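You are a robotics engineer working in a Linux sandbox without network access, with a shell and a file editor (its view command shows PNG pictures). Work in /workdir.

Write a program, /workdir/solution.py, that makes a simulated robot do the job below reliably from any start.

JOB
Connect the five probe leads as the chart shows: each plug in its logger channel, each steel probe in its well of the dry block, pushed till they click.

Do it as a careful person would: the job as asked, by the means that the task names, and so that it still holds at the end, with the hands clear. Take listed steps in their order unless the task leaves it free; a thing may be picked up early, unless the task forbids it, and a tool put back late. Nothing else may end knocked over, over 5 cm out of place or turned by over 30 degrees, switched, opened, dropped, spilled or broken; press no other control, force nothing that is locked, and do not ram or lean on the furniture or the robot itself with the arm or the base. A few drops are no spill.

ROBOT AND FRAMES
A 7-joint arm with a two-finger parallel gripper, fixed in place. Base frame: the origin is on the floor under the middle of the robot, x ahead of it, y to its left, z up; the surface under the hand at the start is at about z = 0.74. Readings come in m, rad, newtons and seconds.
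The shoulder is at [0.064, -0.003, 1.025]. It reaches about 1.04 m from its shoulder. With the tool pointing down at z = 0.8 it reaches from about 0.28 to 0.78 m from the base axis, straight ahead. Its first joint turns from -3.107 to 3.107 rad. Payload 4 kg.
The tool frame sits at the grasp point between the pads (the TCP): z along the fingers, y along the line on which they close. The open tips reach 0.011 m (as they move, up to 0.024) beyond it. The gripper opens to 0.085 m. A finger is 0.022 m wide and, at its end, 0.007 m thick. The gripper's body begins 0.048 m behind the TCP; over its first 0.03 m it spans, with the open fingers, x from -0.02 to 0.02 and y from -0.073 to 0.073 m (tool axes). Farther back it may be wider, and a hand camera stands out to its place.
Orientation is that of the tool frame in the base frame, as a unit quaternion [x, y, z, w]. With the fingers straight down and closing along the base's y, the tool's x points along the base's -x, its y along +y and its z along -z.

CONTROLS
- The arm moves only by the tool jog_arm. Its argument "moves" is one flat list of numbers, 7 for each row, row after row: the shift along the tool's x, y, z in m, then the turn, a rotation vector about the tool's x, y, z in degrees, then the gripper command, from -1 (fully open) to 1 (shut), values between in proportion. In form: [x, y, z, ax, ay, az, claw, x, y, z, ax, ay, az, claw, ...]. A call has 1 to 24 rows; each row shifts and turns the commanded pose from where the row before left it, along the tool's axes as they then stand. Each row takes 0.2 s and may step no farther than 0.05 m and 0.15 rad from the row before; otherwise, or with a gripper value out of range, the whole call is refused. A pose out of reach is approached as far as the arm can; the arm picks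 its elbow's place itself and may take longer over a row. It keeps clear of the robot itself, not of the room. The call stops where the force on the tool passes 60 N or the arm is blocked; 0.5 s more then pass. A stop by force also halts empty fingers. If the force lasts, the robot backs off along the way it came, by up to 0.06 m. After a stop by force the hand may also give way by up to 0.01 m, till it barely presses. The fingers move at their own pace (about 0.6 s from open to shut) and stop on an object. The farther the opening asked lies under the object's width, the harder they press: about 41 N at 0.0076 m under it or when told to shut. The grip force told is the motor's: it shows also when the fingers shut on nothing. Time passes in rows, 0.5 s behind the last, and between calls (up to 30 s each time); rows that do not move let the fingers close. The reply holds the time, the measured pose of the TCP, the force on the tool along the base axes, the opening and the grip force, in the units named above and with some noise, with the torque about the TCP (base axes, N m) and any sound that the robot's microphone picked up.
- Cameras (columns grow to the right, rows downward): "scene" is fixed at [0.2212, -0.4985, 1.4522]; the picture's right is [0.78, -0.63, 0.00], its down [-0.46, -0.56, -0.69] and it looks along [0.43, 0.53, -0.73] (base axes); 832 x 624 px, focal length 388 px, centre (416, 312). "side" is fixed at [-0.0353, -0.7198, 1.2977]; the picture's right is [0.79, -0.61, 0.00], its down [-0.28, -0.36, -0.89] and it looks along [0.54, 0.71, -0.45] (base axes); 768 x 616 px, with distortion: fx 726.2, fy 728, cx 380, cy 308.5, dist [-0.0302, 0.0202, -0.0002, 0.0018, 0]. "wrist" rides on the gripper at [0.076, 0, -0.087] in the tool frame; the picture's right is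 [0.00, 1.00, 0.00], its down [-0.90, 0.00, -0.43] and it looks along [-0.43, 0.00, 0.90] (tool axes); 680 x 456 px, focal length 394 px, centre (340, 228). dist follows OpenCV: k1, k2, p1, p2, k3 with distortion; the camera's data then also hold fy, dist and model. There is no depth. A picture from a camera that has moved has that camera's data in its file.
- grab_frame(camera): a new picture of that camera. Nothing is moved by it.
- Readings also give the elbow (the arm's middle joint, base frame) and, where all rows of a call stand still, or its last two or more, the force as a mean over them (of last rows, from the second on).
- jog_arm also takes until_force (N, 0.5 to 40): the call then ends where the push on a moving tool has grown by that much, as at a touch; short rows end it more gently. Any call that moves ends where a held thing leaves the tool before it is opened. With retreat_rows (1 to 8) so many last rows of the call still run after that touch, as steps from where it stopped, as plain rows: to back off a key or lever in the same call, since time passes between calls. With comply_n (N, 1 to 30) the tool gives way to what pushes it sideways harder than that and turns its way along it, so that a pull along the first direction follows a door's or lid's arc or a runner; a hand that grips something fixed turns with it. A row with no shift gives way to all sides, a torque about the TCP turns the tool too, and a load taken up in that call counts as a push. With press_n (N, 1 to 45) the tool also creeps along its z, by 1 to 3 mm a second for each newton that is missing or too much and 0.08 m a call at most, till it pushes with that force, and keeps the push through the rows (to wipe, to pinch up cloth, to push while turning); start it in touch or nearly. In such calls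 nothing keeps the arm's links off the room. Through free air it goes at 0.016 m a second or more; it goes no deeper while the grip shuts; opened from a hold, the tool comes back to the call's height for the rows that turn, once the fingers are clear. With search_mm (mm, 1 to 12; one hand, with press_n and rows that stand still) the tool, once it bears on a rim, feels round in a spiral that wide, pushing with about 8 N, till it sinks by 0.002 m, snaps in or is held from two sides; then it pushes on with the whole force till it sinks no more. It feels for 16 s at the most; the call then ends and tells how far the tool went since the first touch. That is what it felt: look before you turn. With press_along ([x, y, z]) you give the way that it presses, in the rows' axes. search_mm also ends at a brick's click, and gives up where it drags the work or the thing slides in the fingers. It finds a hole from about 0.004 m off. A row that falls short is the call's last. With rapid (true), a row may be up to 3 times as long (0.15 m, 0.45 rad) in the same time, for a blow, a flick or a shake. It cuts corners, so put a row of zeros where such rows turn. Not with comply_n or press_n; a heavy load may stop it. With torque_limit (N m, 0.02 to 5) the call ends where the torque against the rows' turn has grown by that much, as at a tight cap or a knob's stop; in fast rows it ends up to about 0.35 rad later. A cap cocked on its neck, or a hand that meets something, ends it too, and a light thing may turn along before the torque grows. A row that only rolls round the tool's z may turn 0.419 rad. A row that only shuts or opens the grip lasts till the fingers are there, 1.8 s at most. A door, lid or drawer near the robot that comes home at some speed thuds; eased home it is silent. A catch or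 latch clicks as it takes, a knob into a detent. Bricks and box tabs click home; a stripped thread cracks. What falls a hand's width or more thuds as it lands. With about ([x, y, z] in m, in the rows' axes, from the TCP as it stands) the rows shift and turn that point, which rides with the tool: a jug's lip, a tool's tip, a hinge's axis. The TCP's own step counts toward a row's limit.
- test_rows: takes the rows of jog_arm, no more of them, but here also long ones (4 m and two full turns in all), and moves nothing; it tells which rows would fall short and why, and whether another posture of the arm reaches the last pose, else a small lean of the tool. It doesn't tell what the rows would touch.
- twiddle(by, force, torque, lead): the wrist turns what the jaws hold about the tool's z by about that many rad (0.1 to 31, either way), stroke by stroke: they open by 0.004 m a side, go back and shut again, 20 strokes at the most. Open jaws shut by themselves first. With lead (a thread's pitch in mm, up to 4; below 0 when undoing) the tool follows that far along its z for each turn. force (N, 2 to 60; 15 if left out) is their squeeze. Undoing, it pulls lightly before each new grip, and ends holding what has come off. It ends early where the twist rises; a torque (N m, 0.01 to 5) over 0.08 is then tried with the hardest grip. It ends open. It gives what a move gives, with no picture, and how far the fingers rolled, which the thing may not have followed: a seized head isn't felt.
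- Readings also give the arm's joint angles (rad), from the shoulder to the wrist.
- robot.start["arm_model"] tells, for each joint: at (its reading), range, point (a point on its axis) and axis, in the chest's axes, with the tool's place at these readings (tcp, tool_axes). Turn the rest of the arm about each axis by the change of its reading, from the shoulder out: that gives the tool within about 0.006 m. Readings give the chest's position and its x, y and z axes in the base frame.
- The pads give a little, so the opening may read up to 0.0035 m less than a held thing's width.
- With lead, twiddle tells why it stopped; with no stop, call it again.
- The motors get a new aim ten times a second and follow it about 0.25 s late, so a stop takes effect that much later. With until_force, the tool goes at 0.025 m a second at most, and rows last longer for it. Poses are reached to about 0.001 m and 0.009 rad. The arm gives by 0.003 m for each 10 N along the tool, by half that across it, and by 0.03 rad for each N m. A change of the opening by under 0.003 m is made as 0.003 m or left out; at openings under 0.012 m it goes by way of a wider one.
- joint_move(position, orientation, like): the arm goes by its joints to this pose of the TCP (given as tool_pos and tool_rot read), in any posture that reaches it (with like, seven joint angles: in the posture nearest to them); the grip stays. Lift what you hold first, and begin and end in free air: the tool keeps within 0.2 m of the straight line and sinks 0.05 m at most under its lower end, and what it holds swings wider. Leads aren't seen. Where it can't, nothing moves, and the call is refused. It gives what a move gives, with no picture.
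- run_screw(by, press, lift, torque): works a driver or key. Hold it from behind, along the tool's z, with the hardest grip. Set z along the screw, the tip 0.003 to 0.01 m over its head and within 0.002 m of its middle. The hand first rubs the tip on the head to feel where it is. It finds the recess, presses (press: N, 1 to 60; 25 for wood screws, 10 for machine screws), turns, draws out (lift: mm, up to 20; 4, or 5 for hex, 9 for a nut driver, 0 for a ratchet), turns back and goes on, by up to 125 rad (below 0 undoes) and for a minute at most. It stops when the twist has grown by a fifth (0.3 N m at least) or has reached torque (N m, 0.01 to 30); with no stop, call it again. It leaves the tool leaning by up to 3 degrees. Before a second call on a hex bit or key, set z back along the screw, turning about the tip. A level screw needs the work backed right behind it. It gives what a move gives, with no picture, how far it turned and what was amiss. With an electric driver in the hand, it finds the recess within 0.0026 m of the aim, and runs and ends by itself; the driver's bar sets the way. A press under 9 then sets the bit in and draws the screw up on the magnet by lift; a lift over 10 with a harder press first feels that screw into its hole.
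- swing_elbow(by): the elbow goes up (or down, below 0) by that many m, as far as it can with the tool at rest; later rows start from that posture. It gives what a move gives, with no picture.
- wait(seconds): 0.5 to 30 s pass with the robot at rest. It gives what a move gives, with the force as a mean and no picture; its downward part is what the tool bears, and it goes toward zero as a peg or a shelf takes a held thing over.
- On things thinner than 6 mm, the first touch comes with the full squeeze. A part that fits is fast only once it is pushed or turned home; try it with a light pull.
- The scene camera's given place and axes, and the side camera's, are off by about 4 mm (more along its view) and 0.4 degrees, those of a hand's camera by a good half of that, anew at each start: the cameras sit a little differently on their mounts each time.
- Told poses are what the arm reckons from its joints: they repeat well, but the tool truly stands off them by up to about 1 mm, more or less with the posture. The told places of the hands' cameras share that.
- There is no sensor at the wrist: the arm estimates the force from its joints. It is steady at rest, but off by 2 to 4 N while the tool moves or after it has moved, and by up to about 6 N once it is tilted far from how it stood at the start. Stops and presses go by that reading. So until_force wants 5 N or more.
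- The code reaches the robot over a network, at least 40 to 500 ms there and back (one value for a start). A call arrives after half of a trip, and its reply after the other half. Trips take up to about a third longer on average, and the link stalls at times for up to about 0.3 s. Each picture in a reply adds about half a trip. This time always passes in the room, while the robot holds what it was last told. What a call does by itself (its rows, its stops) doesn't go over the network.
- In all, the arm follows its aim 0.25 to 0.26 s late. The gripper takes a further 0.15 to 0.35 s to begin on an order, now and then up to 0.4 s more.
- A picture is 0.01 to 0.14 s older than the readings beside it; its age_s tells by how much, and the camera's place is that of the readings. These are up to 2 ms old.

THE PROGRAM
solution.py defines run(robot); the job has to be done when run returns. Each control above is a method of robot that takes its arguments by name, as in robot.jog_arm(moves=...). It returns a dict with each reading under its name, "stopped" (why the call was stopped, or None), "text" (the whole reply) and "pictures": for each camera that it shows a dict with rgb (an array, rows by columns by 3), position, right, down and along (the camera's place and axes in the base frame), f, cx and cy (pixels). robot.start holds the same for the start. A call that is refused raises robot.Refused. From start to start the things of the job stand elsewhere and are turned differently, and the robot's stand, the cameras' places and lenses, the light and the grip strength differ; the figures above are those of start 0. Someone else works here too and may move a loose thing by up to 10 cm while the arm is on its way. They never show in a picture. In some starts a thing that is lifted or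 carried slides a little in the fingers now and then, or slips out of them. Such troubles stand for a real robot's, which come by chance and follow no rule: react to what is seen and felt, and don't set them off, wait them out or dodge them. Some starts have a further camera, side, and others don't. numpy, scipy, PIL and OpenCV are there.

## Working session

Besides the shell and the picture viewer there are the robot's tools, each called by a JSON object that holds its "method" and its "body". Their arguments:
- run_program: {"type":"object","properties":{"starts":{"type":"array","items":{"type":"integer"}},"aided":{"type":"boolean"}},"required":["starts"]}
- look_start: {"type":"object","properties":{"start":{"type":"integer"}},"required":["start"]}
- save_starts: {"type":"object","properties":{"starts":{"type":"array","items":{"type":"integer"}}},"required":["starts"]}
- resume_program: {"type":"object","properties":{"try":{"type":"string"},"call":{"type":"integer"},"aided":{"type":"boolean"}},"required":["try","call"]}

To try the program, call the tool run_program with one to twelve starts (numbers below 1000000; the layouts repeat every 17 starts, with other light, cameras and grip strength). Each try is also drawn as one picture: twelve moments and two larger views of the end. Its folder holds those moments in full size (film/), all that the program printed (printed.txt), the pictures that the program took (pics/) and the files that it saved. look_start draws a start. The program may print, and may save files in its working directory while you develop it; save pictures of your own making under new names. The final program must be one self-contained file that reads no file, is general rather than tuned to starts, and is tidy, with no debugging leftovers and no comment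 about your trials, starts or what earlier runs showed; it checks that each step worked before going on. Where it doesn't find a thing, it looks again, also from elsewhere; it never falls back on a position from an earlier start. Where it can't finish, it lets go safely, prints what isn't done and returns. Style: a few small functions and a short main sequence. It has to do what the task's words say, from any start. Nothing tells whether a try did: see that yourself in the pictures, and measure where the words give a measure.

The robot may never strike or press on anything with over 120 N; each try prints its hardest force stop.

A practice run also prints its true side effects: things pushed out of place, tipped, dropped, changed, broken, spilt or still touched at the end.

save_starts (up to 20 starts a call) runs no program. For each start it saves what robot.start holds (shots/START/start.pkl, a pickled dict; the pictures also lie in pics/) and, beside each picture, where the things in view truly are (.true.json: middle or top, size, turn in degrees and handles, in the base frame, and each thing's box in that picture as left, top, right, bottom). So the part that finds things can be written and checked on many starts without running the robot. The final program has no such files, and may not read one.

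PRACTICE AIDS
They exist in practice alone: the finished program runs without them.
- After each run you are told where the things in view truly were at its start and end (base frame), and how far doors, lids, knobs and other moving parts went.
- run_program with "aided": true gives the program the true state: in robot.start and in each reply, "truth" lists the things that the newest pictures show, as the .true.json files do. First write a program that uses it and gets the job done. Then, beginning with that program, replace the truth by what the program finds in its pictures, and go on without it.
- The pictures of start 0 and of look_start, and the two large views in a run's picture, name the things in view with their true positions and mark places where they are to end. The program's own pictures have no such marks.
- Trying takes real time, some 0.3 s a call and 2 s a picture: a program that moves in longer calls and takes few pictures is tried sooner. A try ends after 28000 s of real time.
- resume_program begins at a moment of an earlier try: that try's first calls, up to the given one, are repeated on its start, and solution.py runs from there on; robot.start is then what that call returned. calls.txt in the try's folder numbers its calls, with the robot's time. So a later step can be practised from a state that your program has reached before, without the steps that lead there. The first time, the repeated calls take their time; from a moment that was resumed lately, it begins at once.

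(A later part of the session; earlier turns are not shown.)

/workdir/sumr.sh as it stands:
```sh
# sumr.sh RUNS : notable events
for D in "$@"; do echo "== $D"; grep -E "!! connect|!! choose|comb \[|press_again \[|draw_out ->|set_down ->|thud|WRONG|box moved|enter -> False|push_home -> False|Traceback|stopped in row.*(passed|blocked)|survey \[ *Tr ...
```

{"method": "run_program", "body": {"starts": [17,18,19,20,21,22,23,24,25,26,27,29], "aided": true}}

```text
start 17: the program ran to its end; ended at 893 s after 546 calls; force stops 0; side effects: none; picture: runs/024_start17/film.png
truly, at the start (base frame, m): red lead middle [0.407, 0.29, 0.761]; red plug middle [0.341, 0.211, 0.747], turned -68.0 degrees; red probe middle [0.342, 0.169, 0.747], turned -68.0 degrees; yellow lead middle [0.568, -0.25, 0.743]; yellow plug middle [0.442, -0.216, 0.747], turned -96.0 degrees; yellow probe middle [0.422, -0.254, 0.747], turned -96.0 degrees; green lead middle [0.565, 0.433, 0.743]; green plug middle [0.448, 0.491, 0.747], turned -107.0 degrees; green probe middle [0.422, 0.457, 0.747], turned -107.0 degrees; blue lead middle [0.64, -0.376, 0.743]; blue plug middle [0.511, -0.353, 0.747], turned -91.0 degrees; blue probe middle [0.495, -0.393, 0.747], turned -91.0 degrees; white lead middle [0.452, 0.444, 0.748]; white plug middle [0.343, 0.381, 0.747], turned -58.0 degrees; white probe middle [0.351, 0.339, 0.747], turned -58.0 degrees; probe logger middle [0.453, 0.155, 0.783], turned -89.0 degrees
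truly, at the end (base frame, m): red lead middle [0.347, 0.075, 0.767]; red plug middle [0.386, 0.233, 0.781], turned 93.0 degrees; red probe middle [0.443, -0.078, 0.782], turned 91.0 degrees; yellow lead middle [0.308, 0.084, 0.758]; yellow plug middle [0.387, 0.193, 0.782], turned 92.0 degrees; yellow probe middle [0.441, 0.002, 0.782], turned 91.0 degrees; green lead middle [0.367, 0.01, 0.787]; green plug middle [0.388, 0.153, 0.782], turned 92.0 degrees; green probe middle [0.445, -0.159, 0.782], turned 92.0 degrees; blue lead middle [0.313, -0.009, 0.773]; blue plug middle [0.388, 0.113, 0.782], turned 92.0 degrees; blue probe middle [0.442, -0.039, 0.782], turned -89.0 degrees; white lead middle [0.323, -0.031, 0.754]; white plug middle [0.389, 0.073, 0.782], turned -88.0 degrees; white probe middle [0.443, -0.118, 0.782], turned 91.0 degrees; probe logger middle [0.454, 0.155, 0.783], turned -89.0 degrees
All five leads are connected.
 calls 546 pics 118 t 892.7 real 2038 cpu 72

start 18: the program ran to its end; ended at 915 s after 507 calls; force stops 0; side effects: none; picture: runs/024_start18/film.png
truly, at the start (base frame, m): red lead middle [0.26, 0.52, 0.743]; red plug middle [0.246, 0.406, 0.747], turned -20.0 degrees; red probe middle [0.278, 0.377, 0.747], turned -20.0 degrees; yellow lead middle [0.629, 0.172, 0.743]; yellow plug middle [0.496, 0.177, 0.747], turned -77.0 degrees; yellow probe middle [0.49, 0.135, 0.747], turned -77.0 degrees; green lead middle [0.223, 0.712, 0.744]; green plug middle [0.099, 0.672, 0.747], turned -65.0 degrees; green probe middle [0.104, 0.628, 0.747], turned -62.0 degrees; blue lead middle [0.795, 0.081, 0.743]; blue plug middle [0.671, 0.039, 0.747], turned -63.0 degrees; blue probe middle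 [0.675, -0.003, 0.747], turned -63.0 degrees; white lead middle [0.25, 0.665, 0.744]; white plug middle [0.151, 0.585, 0.747], turned -39.0 degrees; white probe middle [0.168, 0.542, 0.747], turned -42.0 degrees; dry block middle [0.551, 0.29, 0.791], turned -46.0 degrees
truly, at the end (base frame, m): red lead middle [0.338, 0.302, 0.774]; red plug middle [0.273, 0.447, 0.782], turned 141.0 degrees; red probe middle [0.515, 0.256, 0.782], turned -46.0 degrees; yellow lead middle [0.309, 0.285, 0.762]; yellow plug middle [0.304, 0.421, 0.782], turned 142.0 degrees; yellow probe middle [0.459, 0.313, 0.782], turned 134.0 degrees; green lead middle [0.398, 0.231, 0.776]; green plug middle [0.334, 0.396, 0.782], turned -40.0 degrees; green probe middle [0.57, 0.198, 0.782], turned 134.0 degrees; blue lead middle [0.375, 0.215, 0.765]; blue plug middle [0.364, 0.37, 0.782], turned 140.0 degrees; blue probe middle [0.487, 0.284, 0.782], turned -45.0 degrees; white lead middle [0.394, 0.207, 0.766]; white plug middle [0.395, 0.344, 0.782], turned 140.0 degrees; white probe middle [0.543, 0.227, 0.782], turned 134.0 degrees; probe logger middle [0.376, 0.446, 0.783], turned -40.0 degrees
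All five leads are connected.
 calls 507 pics 110 t 914.6 real 1987 cpu 73

start 19: the program ran to its end; ended at 1046 s after 552 calls; force stops 0; side effects: none; picture: runs/024_start19/film.png
truly, at the start (base frame, m): red lead middle [0.597, 0.175, 0.743]; red plug middle [0.477, 0.226, 0.747], turned -104.0 degrees; red probe middle [0.452, 0.19, 0.747], turned -104.0 degrees; yellow lead middle [0.505, -0.372, 0.743]; yellow plug middle [0.381, -0.338, 0.747], turned -102.0 degrees; yellow probe middle [0.358, -0.374, 0.747], turned -102.0 degrees; green lead middle [0.47, 0.41, 0.743]; green plug middle [0.348, 0.362, 0.747], turned -60.0 degrees; green probe middle [0.355, 0.32, 0.747], turned -60.0 degrees; blue lead middle [0.692, -0.48, 0.743]; blue plug middle [0.57, -0.431, 0.747], turned -103.0 degrees; blue probe middle [0.547, -0.467, 0.747], turned -103.0 degrees; white lead middle [0.478, 0.251, 0.743]; white plug middle [0.364, 0.239, 0.747], turned -100.0 degrees; white probe middle [0.341, 0.203, 0.747], turned -100.0 degrees; dry block middle [0.486, -0.19, 0.791], turned -95.0 degrees
truly, at the end (base frame, m): red lead middle [0.383, -0.012, 0.772]; red plug middle [0.468, 0.131, 0.782], turned -102.0 degrees; red probe middle [0.436, -0.186, 0.782], turned 85.0 degrees; yellow lead middle [0.347, 0.008, 0.758]; yellow plug middle [0.459, 0.091, 0.781], turned 80.0 degrees; yellow probe middle [0.443, -0.106, 0.782], turned 85.0 degrees; green lead middle [0.365, -0.093, 0.772]; green plug middle [0.451, 0.052, 0.782], turned -101.0 degrees; green probe middle [0.43, -0.266, 0.782], turned 85.0 degrees; blue lead middle [0.326, -0.053, 0.764]; blue plug middle [0.443, 0.013, 0.782], turned 78.0 degrees; blue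 probe middle [0.439, -0.146, 0.782], turned 85.0 degrees; white lead middle [0.374, -0.085, 0.756]; white plug middle [0.434, -0.026, 0.782], turned -101.0 degrees; white probe middle [0.433, -0.226, 0.782], turned 85.0 degrees; probe logger middle [0.515, 0.039, 0.783], turned -102.0 degrees
All five leads are connected.
 calls 552 pics 116 t 1045.8 real 2119 cpu 73

start 20: the program ran to its end; ended at 1143 s after 567 calls; force stops 0; side effects: none; picture: runs/024_start20/film.png
truly, at the start (base frame, m): red lead middle [0.325, 0.441, 0.744]; red plug middle [0.29, 0.353, 0.747], turned -57.0 degrees; red probe middle [0.299, 0.311, 0.747], turned -57.0 degrees; yellow lead middle [0.849, 0.26, 0.743]; yellow plug middle [0.73, 0.207, 0.747], turned -57.0 degrees; yellow probe middle [0.739, 0.165, 0.747], turned -57.0 degrees; green lead middle [0.266, 0.526, 0.743]; green plug middle [0.16, 0.451, 0.747], turned -46.0 degrees; green probe middle [0.177, 0.411, 0.747], turned -46.0 degrees; blue lead middle [0.904, 0.157, 0.743]; blue plug middle [0.777, 0.126, 0.747], turned -67.0 degrees; blue probe middle [0.778, 0.083, 0.747], turned -67.0 degrees; white lead middle [0.215, 0.701, 0.743]; white plug middle [0.164, 0.581, 0.747], turned -14.0 degrees; white probe middle [0.2, 0.556, 0.747], turned -14.0 degrees
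truly, at the end (base frame, m): red lead middle [0.377, 0.298, 0.758]; red plug middle [0.337, 0.451, 0.782], turned -46.0 degrees; red probe middle [0.507, 0.199, 0.782], turned 121.0 degrees; yellow lead middle [0.338, 0.282, 0.772]; yellow plug middle [0.365, 0.422, 0.782], turned -45.0 degrees; yellow probe middle [0.466, 0.268, 0.782], turned 121.0 degrees; green lead middle [0.401, 0.217, 0.758]; green plug middle [0.392, 0.393, 0.782], turned 100.0 degrees; green probe middle [0.548, 0.13, 0.782], turned 121.0 degrees; blue lead middle [0.36, 0.232, 0.763]; blue plug middle [0.42, 0.364, 0.782], turned 134.0 degrees; blue probe middle [0.487, 0.233, 0.782], turned 121.0 degrees; white lead middle [0.382, 0.194, 0.771]; white plug middle [0.447, 0.334, 0.782], turned -47.0 degrees; white probe middle [0.528, 0.164, 0.782], turned 121.0 degrees; probe logger middle [0.44, 0.438, 0.783], turned -47.0 degrees
All five leads are connected.
 calls 567 pics 116 t 1142.5 real 2251 cpu 73

start 21: the program ran to its end; ended at 1656 s after 1010 calls; force stops 0; side effects: none; picture: runs/024_start21/film.png
truly, at the start (base frame, m): red lead middle [0.494, 0.196, 0.743]; red plug middle [0.363, 0.193, 0.747], turned -80.0 degrees; red probe middle [0.355, 0.151, 0.747], turned -80.0 degrees; yellow lead middle [0.502, -0.364, 0.743]; yellow plug middle [0.371, -0.357, 0.747], turned -84.0 degrees; yellow probe middle [0.36, -0.399, 0.747], turned -84.0 degrees; green lead middle [0.602, 0.412, 0.743]; green plug middle [0.471, 0.405, 0.747], turned -78.0 degrees; green probe middle [0.464, 0.363, 0.747], turned -78.0 degrees; blue lead middle [0.656, -0.466, 0.743]; blue plug middle [0.528, -0.44, 0.747], turned -93.0 degrees; blue probe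 middle [0.511, -0.48, 0.747], turned -93.0 degrees; white lead middle [0.456, 0.345, 0.743]; white plug middle [0.33, 0.31, 0.747], turned -66.0 degrees; white probe middle [0.333, 0.268, 0.747], turned -66.0 degrees; probe logger middle [0.511, 0.057, 0.783], turned -83.0 degrees
truly, at the end (base frame, m): red lead middle [0.369, -0.022, 0.763]; red plug middle [0.437, 0.128, 0.782], turned -83.0 degrees; red probe middle [0.458, -0.179, 0.782], turned 82.0 degrees; yellow lead middle [0.408, 0.011, 0.765]; yellow plug middle [0.442, 0.089, 0.782], turned 97.0 degrees; yellow probe middle [0.468, -0.1, 0.782], turned 83.0 degrees; green lead middle [0.397, -0.098, 0.774]; green plug middle [0.447, 0.049, 0.782], turned -83.0 degrees; green probe middle [0.448, -0.259, 0.782], turned -98.0 degrees; blue lead middle [0.345, -0.051, 0.756]; blue plug middle [0.451, 0.009, 0.782], turned 97.0 degrees; blue probe middle [0.463, -0.14, 0.782], turned -97.0 degrees; white lead middle [0.334, -0.11, 0.759]; white plug middle [0.455, -0.031, 0.782], turned -85.0 degrees; white probe middle [0.453, -0.219, 0.782], turned 83.0 degrees; probe logger middle [0.511, 0.057, 0.783], turned -83.0 degrees
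Trying again: the yellow probe did not click into its socket.
Trying again: the arm did not get through (out of reach).
Trying again: the arm did not get through (out of reach).
Trying again: the green probe did not click into its socket.
Trying again: the green probe did not click into its socket.
Trying again: the green probe did not click into its socket.
All five leads are connected.
 calls 1010 pics 192 t 1655.7 real 3424 cpu 113

start 22: the program ran to its end; ended at 2661 s after 1804 calls; force stops 0; side effects: none; picture: runs/024_start22/film.png
truly, at the start (base frame, m): red lead middle [0.457, 0.202, 0.743]; red plug middle [0.346, 0.162, 0.747], turned -83.0 degrees; red probe middle [0.335, 0.121, 0.747], turned -83.0 degrees; yellow lead middle [0.459, -0.244, 0.744]; yellow plug middle [0.351, -0.165, 0.747], turned -107.0 degrees; yellow probe middle [0.325, -0.198, 0.747], turned -107.0 degrees; green lead middle [0.451, 0.41, 0.743]; green plug middle [0.326, 0.373, 0.747], turned -64.0 degrees; green probe middle [0.329, 0.33, 0.747], turned -64.0 degrees; blue lead middle [0.452, -0.309, 0.743]; blue plug middle [0.324, -0.334, 0.747], turned -70.0 degrees; blue probe middle [0.323, -0.377, 0.747], turned -70.0 degrees; white lead middle [0.672, 0.304, 0.743]; white plug middle [0.557, 0.366, 0.747], turned -109.0 degrees; white probe middle [0.53, 0.333, 0.747], turned -109.0 degrees; probe logger middle [0.526, 0.095, 0.783], turned -94.0 degrees
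truly, at the end (base frame, m): red lead middle [0.314, 0.233, 0.744]; red plug middle [0.327, 0.351, 0.748], turned 147.0 degrees; red probe middle [0.427, 0.272, 0.748], turned 69.0 degrees; yellow lead middle [0.36, -0.319, 0.746]; yellow plug middle [0.474, -0.368, 0.748], turned -143.0 degrees; yellow probe middle [0.361, -0.196, 0.747], turned 20.0 degrees; green lead middle [0.384, 0.203, 0.762]; green plug middle [0.479, 0.086, 0.782], turned 98.0 degrees; green probe middle [0.45, 0.372, 0.748], turned -170.0 degrees; blue lead middle [0.452, -0.308, 0.743]; blue plug middle [0.323, -0.334, 0.748], turned -70.0 degrees; blue probe middle [0.323, -0.377, 0.748], turned -69.0 degrees; white lead middle [0.375, -0.087, 0.771]; white plug middle [0.489, 0.007, 0.782], turned 95.0 degrees; white probe middle [0.475, -0.17, 0.782], turned 90.0 degrees; probe logger middle [0.544, 0.094, 0.783], turned -83.0 degrees
Trying again: something is in the way in front of the socket.
Trying again: the yellow probe did not click into its socket.
Trying again: the yellow probe did not click into its socket.
Trying again: the yellow probe did not click into its socket.
Trying again: the white plug did not click into its socket.
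Trying again: the white plug did not click into its socket.
Trying again: the socket for the green probe does not show where it was.
Trying again: the green probe did not click into its socket.
Trying again: the green probe did not click into its socket.
Trying again: the green probe did not click into its socket.
Trying again: the green probe did not click into its socket.
Trying again: the green probe did not click into its socket.
Trying again: the green probe did not click into its socket.
Trying again: the green probe did not click into its socket.
Stopped: the green probe did not click into its socket.
Not connected: red plug, red probe, yellow plug, yellow probe, green probe, blue plug, blue probe.
 calls 1804 pics 306 t 2660.8 real 5563 cpu 157

start 23: the program ran to its end; ended at 1345 s after 667 calls; force stops 0; side effects: none; picture: runs/024_start23/film.png
truly, at the start (base frame, m): red lead middle [0.349, 0.428, 0.743]; red plug middle [0.272, 0.346, 0.747], turned -63.0 degrees; red probe middle [0.277, 0.303, 0.747], turned -63.0 degrees; yellow lead middle [0.704, 0.061, 0.743]; yellow plug middle [0.595, -0.012, 0.747], turned -48.0 degrees; yellow probe middle [0.61, -0.052, 0.747], turned -48.0 degrees; green lead middle [0.355, 0.631, 0.744]; green plug middle [0.222, 0.628, 0.747], turned -82.0 degrees; green probe middle [0.218, 0.588, 0.747], turned -78.0 degrees; blue lead middle [0.914, 0.072, 0.743]; blue plug middle [0.788, 0.036, 0.747], turned -65.0 degrees; blue probe middle [0.791, -0.007, 0.747], turned -65.0 degrees; white lead middle [0.312, 0.547, 0.743]; white plug middle [0.204, 0.472, 0.747], turned -44.0 degrees; white probe middle [0.222, 0.433, 0.747], turned -44.0 degrees; probe logger middle [0.455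, 0.364, 0.783], turned -44.0 degrees
truly, at the end (base frame, m): red lead middle [0.352, 0.186, 0.756]; red plug middle [0.353, 0.373, 0.782], turned -43.0 degrees; red probe middle [0.517, 0.122, 0.782], turned 126.0 degrees; yellow lead middle [0.331, 0.205, 0.757]; yellow plug middle [0.38, 0.345, 0.782], turned 136.0 degrees; yellow probe middle [0.47, 0.187, 0.782], turned 126.0 degrees; green lead middle [0.407, 0.127, 0.767]; green plug middle [0.409, 0.316, 0.782], turned 137.0 degrees; green probe middle [0.564, 0.058, 0.782], turned 126.0 degrees; blue lead middle [0.351, 0.163, 0.774]; blue plug middle [0.438, 0.289, 0.782], turned -45.0 degrees; blue probe middle [0.493, 0.154, 0.782], turned 126.0 degrees; white lead middle [0.41, 0.122, 0.766]; white plug middle [0.467, 0.262, 0.782], turned 136.0 degrees; white probe middle [0.54, 0.09, 0.782], turned 126.0 degrees; dry block middle [0.558, 0.152, 0.791], turned -54.0 degrees
Trying again: the blue probe did not click into its socket.
Trying again: the blue plug has slid too far in the fingers.
All five leads are connected.
 calls 667 pics 141 t 1344.6 real 2728 cpu 82

start 24: the program ran to its end; ended at 1075 s after 584 calls; force stops 0; side effects: none; picture: runs/024_start24/film.png
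truly, at the start (base frame, m): red lead middle [0.29, 0.645, 0.743]; red plug middle [0.184, 0.579, 0.747], turned -56.0 degrees; red probe middle [0.194, 0.537, 0.747], turned -56.0 degrees; yellow lead middle [0.555, 0.178, 0.743]; yellow plug middle [0.424, 0.153, 0.747], turned -59.0 degrees; yellow probe middle [0.432, 0.111, 0.747], turned -59.0 degrees; green lead middle [0.129, 0.653, 0.743]; green plug middle [0.002, 0.621, 0.747], turned -67.0 degrees; green probe middle [0.003, 0.578, 0.747], turned -67.0 degrees; blue lead middle [0.691, 0.145, 0.743]; blue plug middle [0.596, 0.055, 0.747], turned -38.0 degrees; blue probe middle [0.618, 0.018, 0.747], turned -38.0 degrees; white lead middle [0.173, 0.606, 0.744]; white plug middle [0.09, 0.525, 0.747], turned -62.0 degrees; white probe middle [0.095, 0.483, 0.747], turned -62.0 degrees; probe logger middle [0.288, 0.43, 0.783], turned -19.0 degrees
truly, at the end (base frame, m): red lead middle [0.27, 0.256, 0.768]; red plug middle [0.192, 0.395, 0.782], turned 162.0 degrees; red probe middle [0.452, 0.26, 0.782], turned 130.0 degrees; yellow lead middle [0.243, 0.311, 0.759]; yellow plug middle [0.229, 0.382, 0.782], turned 160.0 degrees; yellow probe middle [0.401, 0.32, 0.782], turned 131.0 degrees; green lead middle [0.324, 0.198, 0.768]; green plug middle [0.267, 0.367, 0.782], turned 161.0 degrees; green probe middle [0.505, 0.199, 0.782], turned 131.0 degrees; blue lead middle [0.309, 0.206, 0.762]; blue plug middle [0.305, 0.356, 0.782], turned 162.0 degrees; blue probe middle [0.427, 0.29, 0.782], turned -49.0 degrees; white lead middle [0.359, 0.204, 0.776]; white plug middle [0.342, 0.343, 0.782], turned 161.0 degrees; white probe middle [0.479, 0.229, 0.782], turned 131.0 degrees; probe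 logger middle [0.288, 0.43, 0.783], turned -19.0 degrees
Trying again: the arm did not get through (out of reach).
All five leads are connected.
 calls 584 pics 123 t 1074.4 real 2291 cpu 76

start 25: the program ran to its end; ended at 1191 s after 604 calls; force stops 0; side effects: none; picture: runs/024_start25/film.png
truly, at the start (base frame, m): red lead middle [0.318, 0.445, 0.744]; red plug middle [0.223, 0.366, 0.747], turned -56.0 degrees; red probe middle [0.233, 0.324, 0.747], turned -56.0 degrees; yellow lead middle [0.779, 0.13, 0.743]; yellow plug middle [0.669, 0.059, 0.747], turned -49.0 degrees; yellow probe middle [0.684, 0.019, 0.747], turned -49.0 degrees; green lead middle [0.289, 0.706, 0.743]; green plug middle [0.175, 0.643, 0.747], turned -52.0 degrees; green probe middle [0.188, 0.602, 0.747], turned -52.0 degrees; blue lead middle [0.737, 0.017, 0.743]; blue plug middle [0.655, -0.087, 0.747], turned -7.0 degrees; blue probe middle [0.693, -0.107, 0.747], turned -7.0 degrees; white lead middle [0.325, 0.524, 0.743]; white plug middle [0.196, 0.5, 0.747], turned -70.0 degrees; white probe middle [0.195, 0.457, 0.747], turned -70.0 degrees; probe logger middle [0.398, 0.334, 0.783], turned -38.0 degrees
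truly, at the end (base frame, m): red lead middle [0.35, 0.195, 0.762]; red plug middle [0.295, 0.33, 0.782], turned -36.0 degrees; red probe middle [0.524, 0.145, 0.782], turned 112.0 degrees; yellow lead middle [0.337, 0.197, 0.768]; yellow plug middle [0.326, 0.307, 0.782], turned 142.0 degrees; yellow probe middle [0.493, 0.218, 0.782], turned 113.0 degrees; green lead middle [0.387, 0.128, 0.757]; green plug middle [0.358, 0.282, 0.782], turned -37.0 degrees; green probe middle [0.554, 0.071, 0.782], turned -68.0 degrees; blue lead middle [0.348, 0.157, 0.758]; blue plug middle [0.389, 0.258, 0.782], turned 143.0 degrees; blue probe middle [0.507, 0.181, 0.782], turned 113.0 degrees; white lead middle [0.371, 0.125, 0.775]; white plug middle [0.421, 0.233, 0.782], turned -38.0 degrees; white probe middle [0.539, 0.108, 0.782], turned 113.0 degrees; dry block middle [0.57, 0.164, 0.791], turned -67.0 degrees
Trying again: the green probe has slid too far in the fingers.
Trying again: the arm did not get through (stopped in row 2: the held thing left the tool; the commanded pose is now the measured one).
All five leads are connected.
 calls 604 pics 135 t 1191.3 real 2430 cpu 85

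start 26: the program ran to its end; ended at 1111 s after 529 calls; force stops 0; side effects: none; picture: runs/024_start26/film.png
truly, at the start (base frame, m): red lead middle [0.212, 0.52, 0.743]; red plug middle [0.183, 0.397, 0.747], turned -12.0 degrees; red probe middle [0.219, 0.374, 0.747], turned -12.0 degrees; yellow lead middle [0.582, 0.214, 0.743]; yellow plug middle [0.467, 0.146, 0.747], turned -32.0 degrees; yellow probe middle [0.493, 0.112, 0.747], turned -32.0 degrees; green lead middle [0.12, 0.722, 0.743]; green plug middle [0.035, 0.623, 0.747], turned -32.0 degrees; green probe middle [0.061, 0.589, 0.747], turned -32.0 degrees; blue lead middle [0.761, 0.224, 0.743]; blue plug middle [0.676, 0.125, 0.747], turned -32.0 degrees; blue probe middle [0.702, 0.091, 0.747], turned -32.0 degrees; white lead middle [0.317, 0.744, 0.743]; white plug middle [0.194, 0.702, 0.747], turned -62.0 degrees; white probe middle [0.199, 0.659, 0.747], turned -62.0 degrees; dry block middle [0.502, 0.305, 0.791], turned -54.0 degrees
truly, at the end (base frame, m): red lead middle [0.301, 0.349, 0.762]; red plug middle [0.249, 0.503, 0.782], turned -44.0 degrees; red probe middle [0.462, 0.275, 0.782], turned 126.0 degrees; yellow lead middle [0.268, 0.332, 0.758]; yellow plug middle [0.278, 0.475, 0.782], turned -44.0 degrees; yellow probe middle [0.414, 0.339, 0.782], turned 126.0 degrees; green lead middle [0.355, 0.292, 0.783]; green plug middle [0.306, 0.447, 0.782], turned 135.0 degrees; green probe middle [0.509, 0.211, 0.782], turned 126.0 degrees; blue lead middle [0.29, 0.294, 0.76]; blue plug middle [0.334, 0.419, 0.782], turned 136.0 degrees; blue probe middle [0.438, 0.307, 0.782], turned 126.0 degrees; white lead middle [0.342, 0.25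, 0.762]; white plug middle [0.364, 0.391, 0.782], turned -43.0 degrees; white probe middle [0.485, 0.243, 0.782], turned 126.0 degrees; dry block middle [0.502, 0.305, 0.791], turned -54.0 degrees
All five leads are connected.
 calls 529 pics 112 t 1110.5 real 2222 cpu 72

start 27: the program ran to its end; ended at 907 s after 536 calls; force stops 0; side effects: none; picture: runs/024_start27/film.png
truly, at the start (base frame, m): red lead middle [0.506, 0.207, 0.743]; red plug middle [0.38, 0.175, 0.747], turned -67.0 degrees; red probe middle [0.381, 0.132, 0.747], turned -67.0 degrees; yellow lead middle [0.478, -0.385, 0.743]; yellow plug middle [0.368, -0.315, 0.747], turned -114.0 degrees; yellow probe middle [0.338, -0.345, 0.747], turned -114.0 degrees; green lead middle [0.469, 0.423, 0.743]; green plug middle [0.34, 0.405, 0.747], turned -73.0 degrees; green probe middle [0.337, 0.362, 0.747], turned -73.0 degrees; blue lead middle [0.628, -0.457, 0.743]; blue plug middle [0.507, -0.408, 0.748], turned -103.0 degrees; blue probe middle [0.483, -0.443, 0.747], turned -103.0 degrees; white lead middle [0.628, 0.33, 0.743]; white plug middle [0.498, 0.322, 0.747], turned -78.0 degrees; white probe middle [0.492, 0.28, 0.747], turned -78.0 degrees; probe logger middle [0.496, 0.056, 0.783], turned -92.0 degrees
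truly, at the end (base frame, m): red lead middle [0.36, -0.007, 0.759]; red plug middle [0.434, 0.137, 0.782], turned -92.0 degrees; red probe middle [0.445, -0.175, 0.782], turned 75.0 degrees; yellow lead middle [0.341, 0.01, 0.771]; yellow plug middle [0.433, 0.097, 0.782], turned 89.0 degrees; yellow probe middle [0.466, -0.098, 0.782], turned 75.0 degrees; green lead middle [0.357, -0.086, 0.765]; green plug middle [0.431, 0.058, 0.782], turned -92.0 degrees; green probe middle [0.425, -0.253, 0.782], turned 75.0 degrees; blue lead middle [0.326, -0.052, 0.769]; blue plug middle [0.431, 0.018, 0.782], turned 88.0 degrees; blue probe middle [0.456, -0.137, 0.782], turned 75.0 degrees; white lead middle [0.328, -0.107, 0.759]; white plug middle [0.429, -0.022, 0.782], turned -92.0 degrees; white probe middle [0.434, -0.214, 0.782], turned 75.0 degrees; probe logger middle [0.497, 0.056, 0.783], turned -92.0 degrees
All five leads are connected.
 calls 536 pics 112 t 907.0 real 1979 cpu 71

start 29: the program ran to its end; ended at 1002 s after 563 calls; force stops 0; side effects: none; picture: runs/024_start29/film.png
truly, at the start (base frame, m): red lead middle [0.278, 0.539, 0.745]; red plug middle [0.235, 0.45, 0.747], turned -49.0 degrees; red probe middle [0.25, 0.41, 0.747], turned -49.0 degrees; yellow lead middle [0.662, 0.154, 0.743]; yellow plug middle [0.541, 0.105, 0.747], turned -60.0 degrees; yellow probe middle [0.547, 0.063, 0.747], turned -60.0 degrees; green lead middle [0.21, 0.749, 0.743]; green plug middle [0.112, 0.663, 0.747], turned -39.0 degrees; green probe middle [0.133, 0.625, 0.747], turned -39.0 degrees; blue lead middle [0.744, 0.183, 0.744]; blue plug middle [0.643, 0.103, 0.747], turned -47.0 degrees; blue probe middle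 [0.661, 0.061, 0.747], turned -42.0 degrees; white lead middle [0.38, 0.713, 0.743]; white plug middle [0.255, 0.676, 0.747], turned -64.0 degrees; white probe middle [0.259, 0.633, 0.747], turned -64.0 degrees; probe logger middle [0.383, 0.436, 0.783], turned -46.0 degrees
truly, at the end (base frame, m): red lead middle [0.366, 0.312, 0.762]; red plug middle [0.28, 0.448, 0.782], turned 134.0 degrees; red probe middle [0.51, 0.248, 0.782], turned 136.0 degrees; yellow lead middle [0.304, 0.284, 0.757]; yellow plug middle [0.308, 0.419, 0.782], turned 135.0 degrees; yellow probe middle [0.453, 0.304, 0.782], turned 136.0 degrees; green lead middle [0.398, 0.244, 0.769]; green plug middle [0.336, 0.391, 0.782], turned -47.0 degrees; green probe middle [0.568, 0.193, 0.782], turned 136.0 degrees; blue lead middle [0.344, 0.232, 0.758]; blue plug middle [0.364, 0.362, 0.782], turned 134.0 degrees; blue probe middle [0.482, 0.276, 0.782], turned 136.0 degrees; white lead middle [0.394, 0.2, 0.761]; white plug middle [0.391, 0.333, 0.782], turned -45.0 degrees; white probe middle [0.539, 0.221, 0.782], turned 136.0 degrees; probe logger middle [0.383, 0.436, 0.783], turned -46.0 degrees
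Trying again: the arm did not get through (stopped in row 2: the held thing left the tool; the commanded pose is now the measured one).
All five leads are connected.
 calls 563 pics 120 t 1002.3 real 2142 cpu 76
```

```bash
cd /workdir; bash sumr.sh runs/024_start22 runs/024_start21 runs/024_start23
```

```text
== runs/024_start22
 58 102.5 TRUE probe WRONG KIND tip true-est [ 3.2 0. -0.4] pitch true 0.0 est -0.0 dyaw -0.1
 70 138.1 set_down -> [0.4118 0.2795 0.74 ]
 70 138.1 !! connect something is in the way in front of the socket
 120 221.8 enter -> False
 123 224.8 draw_out -> True
 127 229.6 enter -> False
 130 232.5 draw_out -> True
 135 238.3 enter -> False
 138 241.3 draw_out -> True
 145 248.9 enter -> False
 148 251.9 draw_out -> True
 155 260.4 enter -> False
 158 263.3 draw_out -> True
 165 269.9 enter -> False
 168 272.9 draw_out -> True
 174 279.4 enter -> False
 177 282.3 draw_out -> True
 184 289.3 enter -> False
 187 292.2 draw_out -> True
 191 305.6 set_down -> [ 0.3697 -0.2398 0.74 ]
 191 305.6 !! connect the yellow probe did not click into its socket
 195 312.0 box moved plug [-2.3 -3. ] 0.12
 198 316.1 box moved probe [-3.1 -1.2] 0.18
 198 316.1 comb [ yellow probe]
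 247 400.4 enter -> False
 250 403.3 draw_out -> True
 257 409.7 enter -> False
 259 411.7 draw_out -> True
 266 418.8 enter -> False
 269 421.7 draw_out -> True
 274 426.6 enter -> False
 277 429.7 draw_out -> True
 284 436.4 enter -> False
 287 439.3 draw_out -> True
 293 445.0 enter -> False
 295 447.0 draw_out -> True
 299 451.7 enter -> False
 302 454.7 draw_out -> True
 307 460.1 enter -> False
 310 463.0 draw_out -> True
 314 476.0 set_down -> [ 0.3695 -0.1522 0.74 ]
 314 476.0 !! connect the yellow probe did not click into its socket
 321 486.0 comb [ yellow probe]
 369 569.8 enter -> False
 372 572.8 draw_out -> True
 377 578.3 enter -> False
 380 581.3 draw_out -> True
 385 587.1 enter -> False
 388 590.0 draw_out -> True
 394 596.1 enter -> False
 397 599.0 draw_out -> True
 402 604.6 enter -> False
 405 607.5 draw_out -> True
 412 614.5 enter -> False
 415 617.5 draw_out -> True
 422 624.5 enter -> False
 425 627.4 draw_out -> True
 431 633.9 enter -> False
 434 636.8 draw_out -> True
 438 650.7 set_down -> [ 0.3679 -0.2223 0.74 ]
 438 650.7 !! connect the yellow probe did not click into its socket
 445 661.1 comb [ yellow probe]
 492 756.4 enter -> False
 496 760.3 draw_out -> True
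 500 764.9 enter -> False
 504 768.9 draw_out -> True
 508 773.1 enter -> False
 511 776.0 draw_out -> True
 518 782.8 enter -> False
 521 785.7 draw_out -> True
 526 790.9 enter -> False
 530 794.9 draw_out -> True
 535 799.9 enter -> False
 539 803.8 draw_out -> True
 595 882.4 push_home -> False
 603 890.2 draw_out -> True
 608 908.9 set_down -> [ 0.423 -0.4436 0.74 ]
 608 908.9 !! connect the white plug did not click into its socket
 612 916.3 box moved plug [10.7 -1.9] 5.17
 612 916.3 comb [ white plug]
 622 937.9 box moved probe [3.6 1.6] -0.2
 657 999.1 enter -> False
 659 1001.0 draw_out -> True
 673 1015.3 push_home -> False
 681 1023.1 draw_out -> True
 686 1042.2 set_down -> [ 0.419 -0.4561 0.74 ]
 686 1042.2 !! connect the white plug did not click into its socket
 690 1049.7 box moved plug [ 9.1 -4.7] 5.45
 690 1049.7 comb [ white plug]
 732 1130.9 enter -> False
 734 1132.8 draw_out -> True
 739 1138.1 enter -> False
 741 1140.1 draw_out -> True
 748 1147.2 enter -> False
 750 1149.1 draw_out -> True
 757 1156.2 enter -> False
 759 1158.2 draw_out -> True
 765 1164.1 enter -> False
 767 1166.1 draw_out -> True
 774 1173.2 enter -> False
 776 1175.2 draw_out -> True
 792 1193.4 comb [ blue plug]
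 831 1264.0 . jog_arm [0.4014, 0.3505, 1.3592] [-1.6, -0.1, 1.6] ['heard: thud']
 877 1352.5 set_down -> [0.482 0.3138 0.74 ]
 877 1352.5 !! connect the socket for the green probe does not show where it was
 881 1358.5 box moved plug [-2.3 -2.7] 0.12
 884 1362.6 box moved probe [-3.7 -1.8] 0.18
 915 1417.4 enter -> False
 918 1420.4 draw_out -> True
 922 1424.7 enter -> False
 925 1427.6 draw_out -> True
 932 1434.2 enter -> False
 935 1437.2 draw_out -> True
 942 1443.4 enter -> False
 945 1446.4 draw_out -> True
 950 1451.6 enter -> False
 953 1454.5 draw_out -> True
 958 1459.6 enter -> False
 961 1462.5 draw_out -> True
 967 1468.4 enter -> False
 970 1471.3 draw_out -> True
 975 1476.5 enter -> False
 978 1479.4 draw_out -> True
 983 1498.6 set_down -> [0.4102 0.4169 0.74 ]
 983 1498.6 !! connect the green probe did not click into its socket
 990 1508.9 comb [ green probe]
1031 1581.7 enter -> False
1034 1584.6 draw_out -> True
1041 1591.3 enter -> False
1044 1594.2 draw_out -> True
1050 1600.1 enter -> False
1053 1603.0 draw_out -> True
1059 1608.8 enter -> False
1062 1611.8 draw_out -> True
1069 1618.7 enter -> False
1072 1621.6 draw_out -> True
1077 1626.8 enter -> False
1080 1630.1 draw_out -> True
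1084 1634.5 enter -> False
1087 1637.5 draw_out -> True
1094 1644.1 enter -> False
1097 1647.0 draw_out -> True
1102 1666.2 set_down -> [0.4448 0.3592 0.74 ]
1102 1666.2 !! connect the green probe did not click into its socket
1109 1676.4 comb [ green probe]
1147 1746.4 enter -> False
1150 1749.4 draw_out -> True
1154 1753.8 enter -> False
1157 1756.7 draw_out -> True
1164 1763.2 enter -> False
1167 1766.1 draw_out -> True
1174 1772.5 enter -> False
1177 1775.5 draw_out -> True
1181 1779.9 enter -> False
1184 1782.8 draw_out -> True
1189 1788.2 enter -> False
1192 1791.2 draw_out -> True
1198 1796.9 enter -> False
1201 1799.8 draw_out -> True
1205 1804.2 enter -> False
1208 1807.1 draw_out -> True
1213 1825.9 set_down -> [0.4102 0.4169 0.74 ]
1213 1825.9 !! connect the green probe did not click into its socket
1220 1836.1 comb [ green probe]
1261 1909.2 enter -> False
1264 1912.1 draw_out -> True
1271 1918.6 enter -> False
1274 1921.6 draw_out -> True
1279 1926.6 enter -> False
1282 1929.5 draw_out -> True
1288 1935.3 enter -> False
1291 1938.3 draw_out -> True
1296 1943.5 enter -> False
1299 1946.5 draw_out -> True
1306 1953.4 enter -> False
1309 1956.3 draw_out -> True
1316 1963.0 enter -> False
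1319 1965.9 draw_out -> True
1326 1972.5 enter -> False
1329 1975.5 draw_out -> True
1334 1994.5 set_down -> [0.4554 0.35 0.74 ]
1334 1994.5 !! connect the green probe did not click into its socket
1341 2004.6 comb [ green probe]
1377 2073.2 enter -> False
1380 2076.1 draw_out -> True
1387 2083.0 enter -> False
1390 2085.9 draw_out -> True
1397 2092.5 enter -> False
1400 2095.5 draw_out -> True
1405 2100.5 enter -> False
1408 2103.4 draw_out -> True
1415 2109.9 enter -> False
1418 2113.0 draw_out -> True
1424 2118.9 enter -> False
1427 2121.8 draw_out -> True
1434 2130.0 enter -> False
1437 2132.9 draw_out -> True
1444 2139.7 enter -> False
1447 2142.6 draw_out -> True
1452 2161.7 set_down -> [0.41 0.4167 0.74 ]
1452 2161.7 !! connect the green probe did not click into its socket
1459 2171.8 comb [ green probe]
1499 2245.6 enter -> False
1502 2248.5 draw_out -> True
1508 2254.5 enter -> False
1511 2257.4 draw_out -> True
1516 2262.6 enter -> False
1519 2265.5 draw_out -> True
1524 2270.8 enter -> False
1527 2273.8 draw_out -> True
1534 2280.6 enter -> False
1537 2283.5 draw_out -> True
1542 2288.6 enter -> False
1545 2291.5 draw_out -> True
1552 2298.3 enter -> False
1555 2301.2 draw_out -> True
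1562 2308.0 enter -> False
1565 2310.9 draw_out -> True
1570 2329.6 set_down -> [0.4551 0.35 0.74 ]
1570 2329.6 !! connect the green probe did not click into its socket
1577 2339.7 comb [ green probe]
1615 2409.8 enter -> False
1618 2412.8 draw_out -> True
1625 2419.6 enter -> False
1628 2422.5 draw_out -> True
1635 2429.1 enter -> False
1638 2432.1 draw_out -> True
1645 2438.8 enter -> False
1648 2441.8 draw_out -> True
1654 2447.6 enter -> False
1657 2450.6 draw_out -> True
1664 2457.2 enter -> False
1667 2460.2 draw_out -> True
1671 2464.7 enter -> False
1674 2467.6 draw_out -> True
1681 2474.3 enter -> False
1684 2477.2 draw_out -> True
1689 2496.4 set_down -> [0.4097 0.4167 0.74 ]
1689 2496.4 !! connect the green probe did not click into its socket
1696 2506.7 comb [ green probe]
1734 2577.2 enter -> False
1737 2580.1 draw_out -> True
1744 2586.9 enter -> False
1747 2589.8 draw_out -> True
1752 2594.7 enter -> False
1755 2597.7 draw_out -> True
1760 2602.7 enter -> False
1763 2605.6 draw_out -> True
1768 2610.8 enter -> False
1770 2612.8 draw_out -> True
1777 2619.4 enter -> False
1780 2622.4 draw_out -> True
1785 2627.5 enter -> False
1788 2630.5 draw_out -> True
1794 2636.3 enter -> False
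1797 2639.2 draw_out -> True
1802 2658.1 set_down -> [0.4547 0.3498 0.74 ]
1802 2658.1 !! connect the green probe did not click into its socket
== runs/024_start21
 199 331.9 survey [ True]
 256 428.1 push_home -> False
 277 448.7 draw_out -> True
 282 467.7 set_down -> [0.4199 0.246 0.74 ]
 282 467.7 !! connect the yellow probe did not click into its socket
 289 478.0 box moved probe [12.8 7.2] -5.5
 289 478.0 comb [ yellow probe]
 349 572.5 comb [ blue plug]
 374 620.6 !! connect the arm did not get through (out of reach)
 377 625.8 comb [ green plug]
 384 643.7 comb [ blue plug]
 411 693.1 !! connect the arm did not get through (out of reach)
 414 698.4 comb [ green plug]
 421 716.4 comb [ blue plug]
 587 998.9 push_home -> False
 606 1017.1 draw_out -> True
 610 1030.9 set_down -> [ 0.4035 -0.368 0.74 ]
 610 1030.9 !! connect the green probe did not click into its socket
 614 1038.9 comb [ green plug]
 624 1060.5 box moved probe [ 3.6 -4.2] 1.43
 624 1060.5 comb [ green probe]
 686 1155.8 push_home -> False
 706 1175.0 draw_out -> True
 710 1189.2 set_down -> [ 0.3595 -0.34 0.74 ]
 710 1189.2 !! connect the green probe did not click into its socket
 717 1200.4 box moved probe [ 4.5 -3.9] 1.33
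 717 1200.4 comb [ green probe]
 782 1298.3 push_home -> False
 800 1315.6 draw_out -> True
 804 1329.6 set_down -> [ 0.3457 -0.253 0.74 ]
 804 1329.6 !! connect the green probe did not click into its socket
 811 1340.7 box moved probe [ 3.2 -1.4] -0.12
 811 1340.7 comb [ green probe]
== runs/024_start23
 379 766.6 set_down -> [ 0.6346 -0.0414 0.74 ]
 441 902.3 set_down -> [ 0.6345 -0.0415 0.74 ]
 459 935.7 TRUE plug WRONG KIND tip true-est [-0.7 0.1 -0.5] pitch true 0.0 est 0.0 dyaw 0.2
 470 965.4 TRUE plug WRONG KIND tip true-est [-1.2 0.5 -0.1] pitch true 0.0 est -0.3 dyaw 0.4
 491 995.0 push_home -> False
 510 1020.4 draw_out -> True
 515 1037.8 set_down -> [ 0.6646 -0.0152 0.74 ]
 515 1037.8 !! connect the blue probe did not click into its socket
 522 1050.8 box moved probe [0.6 1.5] -0.67
 522 1050.8 comb [ blue probe]
 569 1160.6 enter -> False
 572 1165.4 draw_out -> True
 616 1250.2 set_down -> [0.2465 0.3906 0.74 ]
 616 1250.2 !! connect the blue plug has slid too far in the fingers
```

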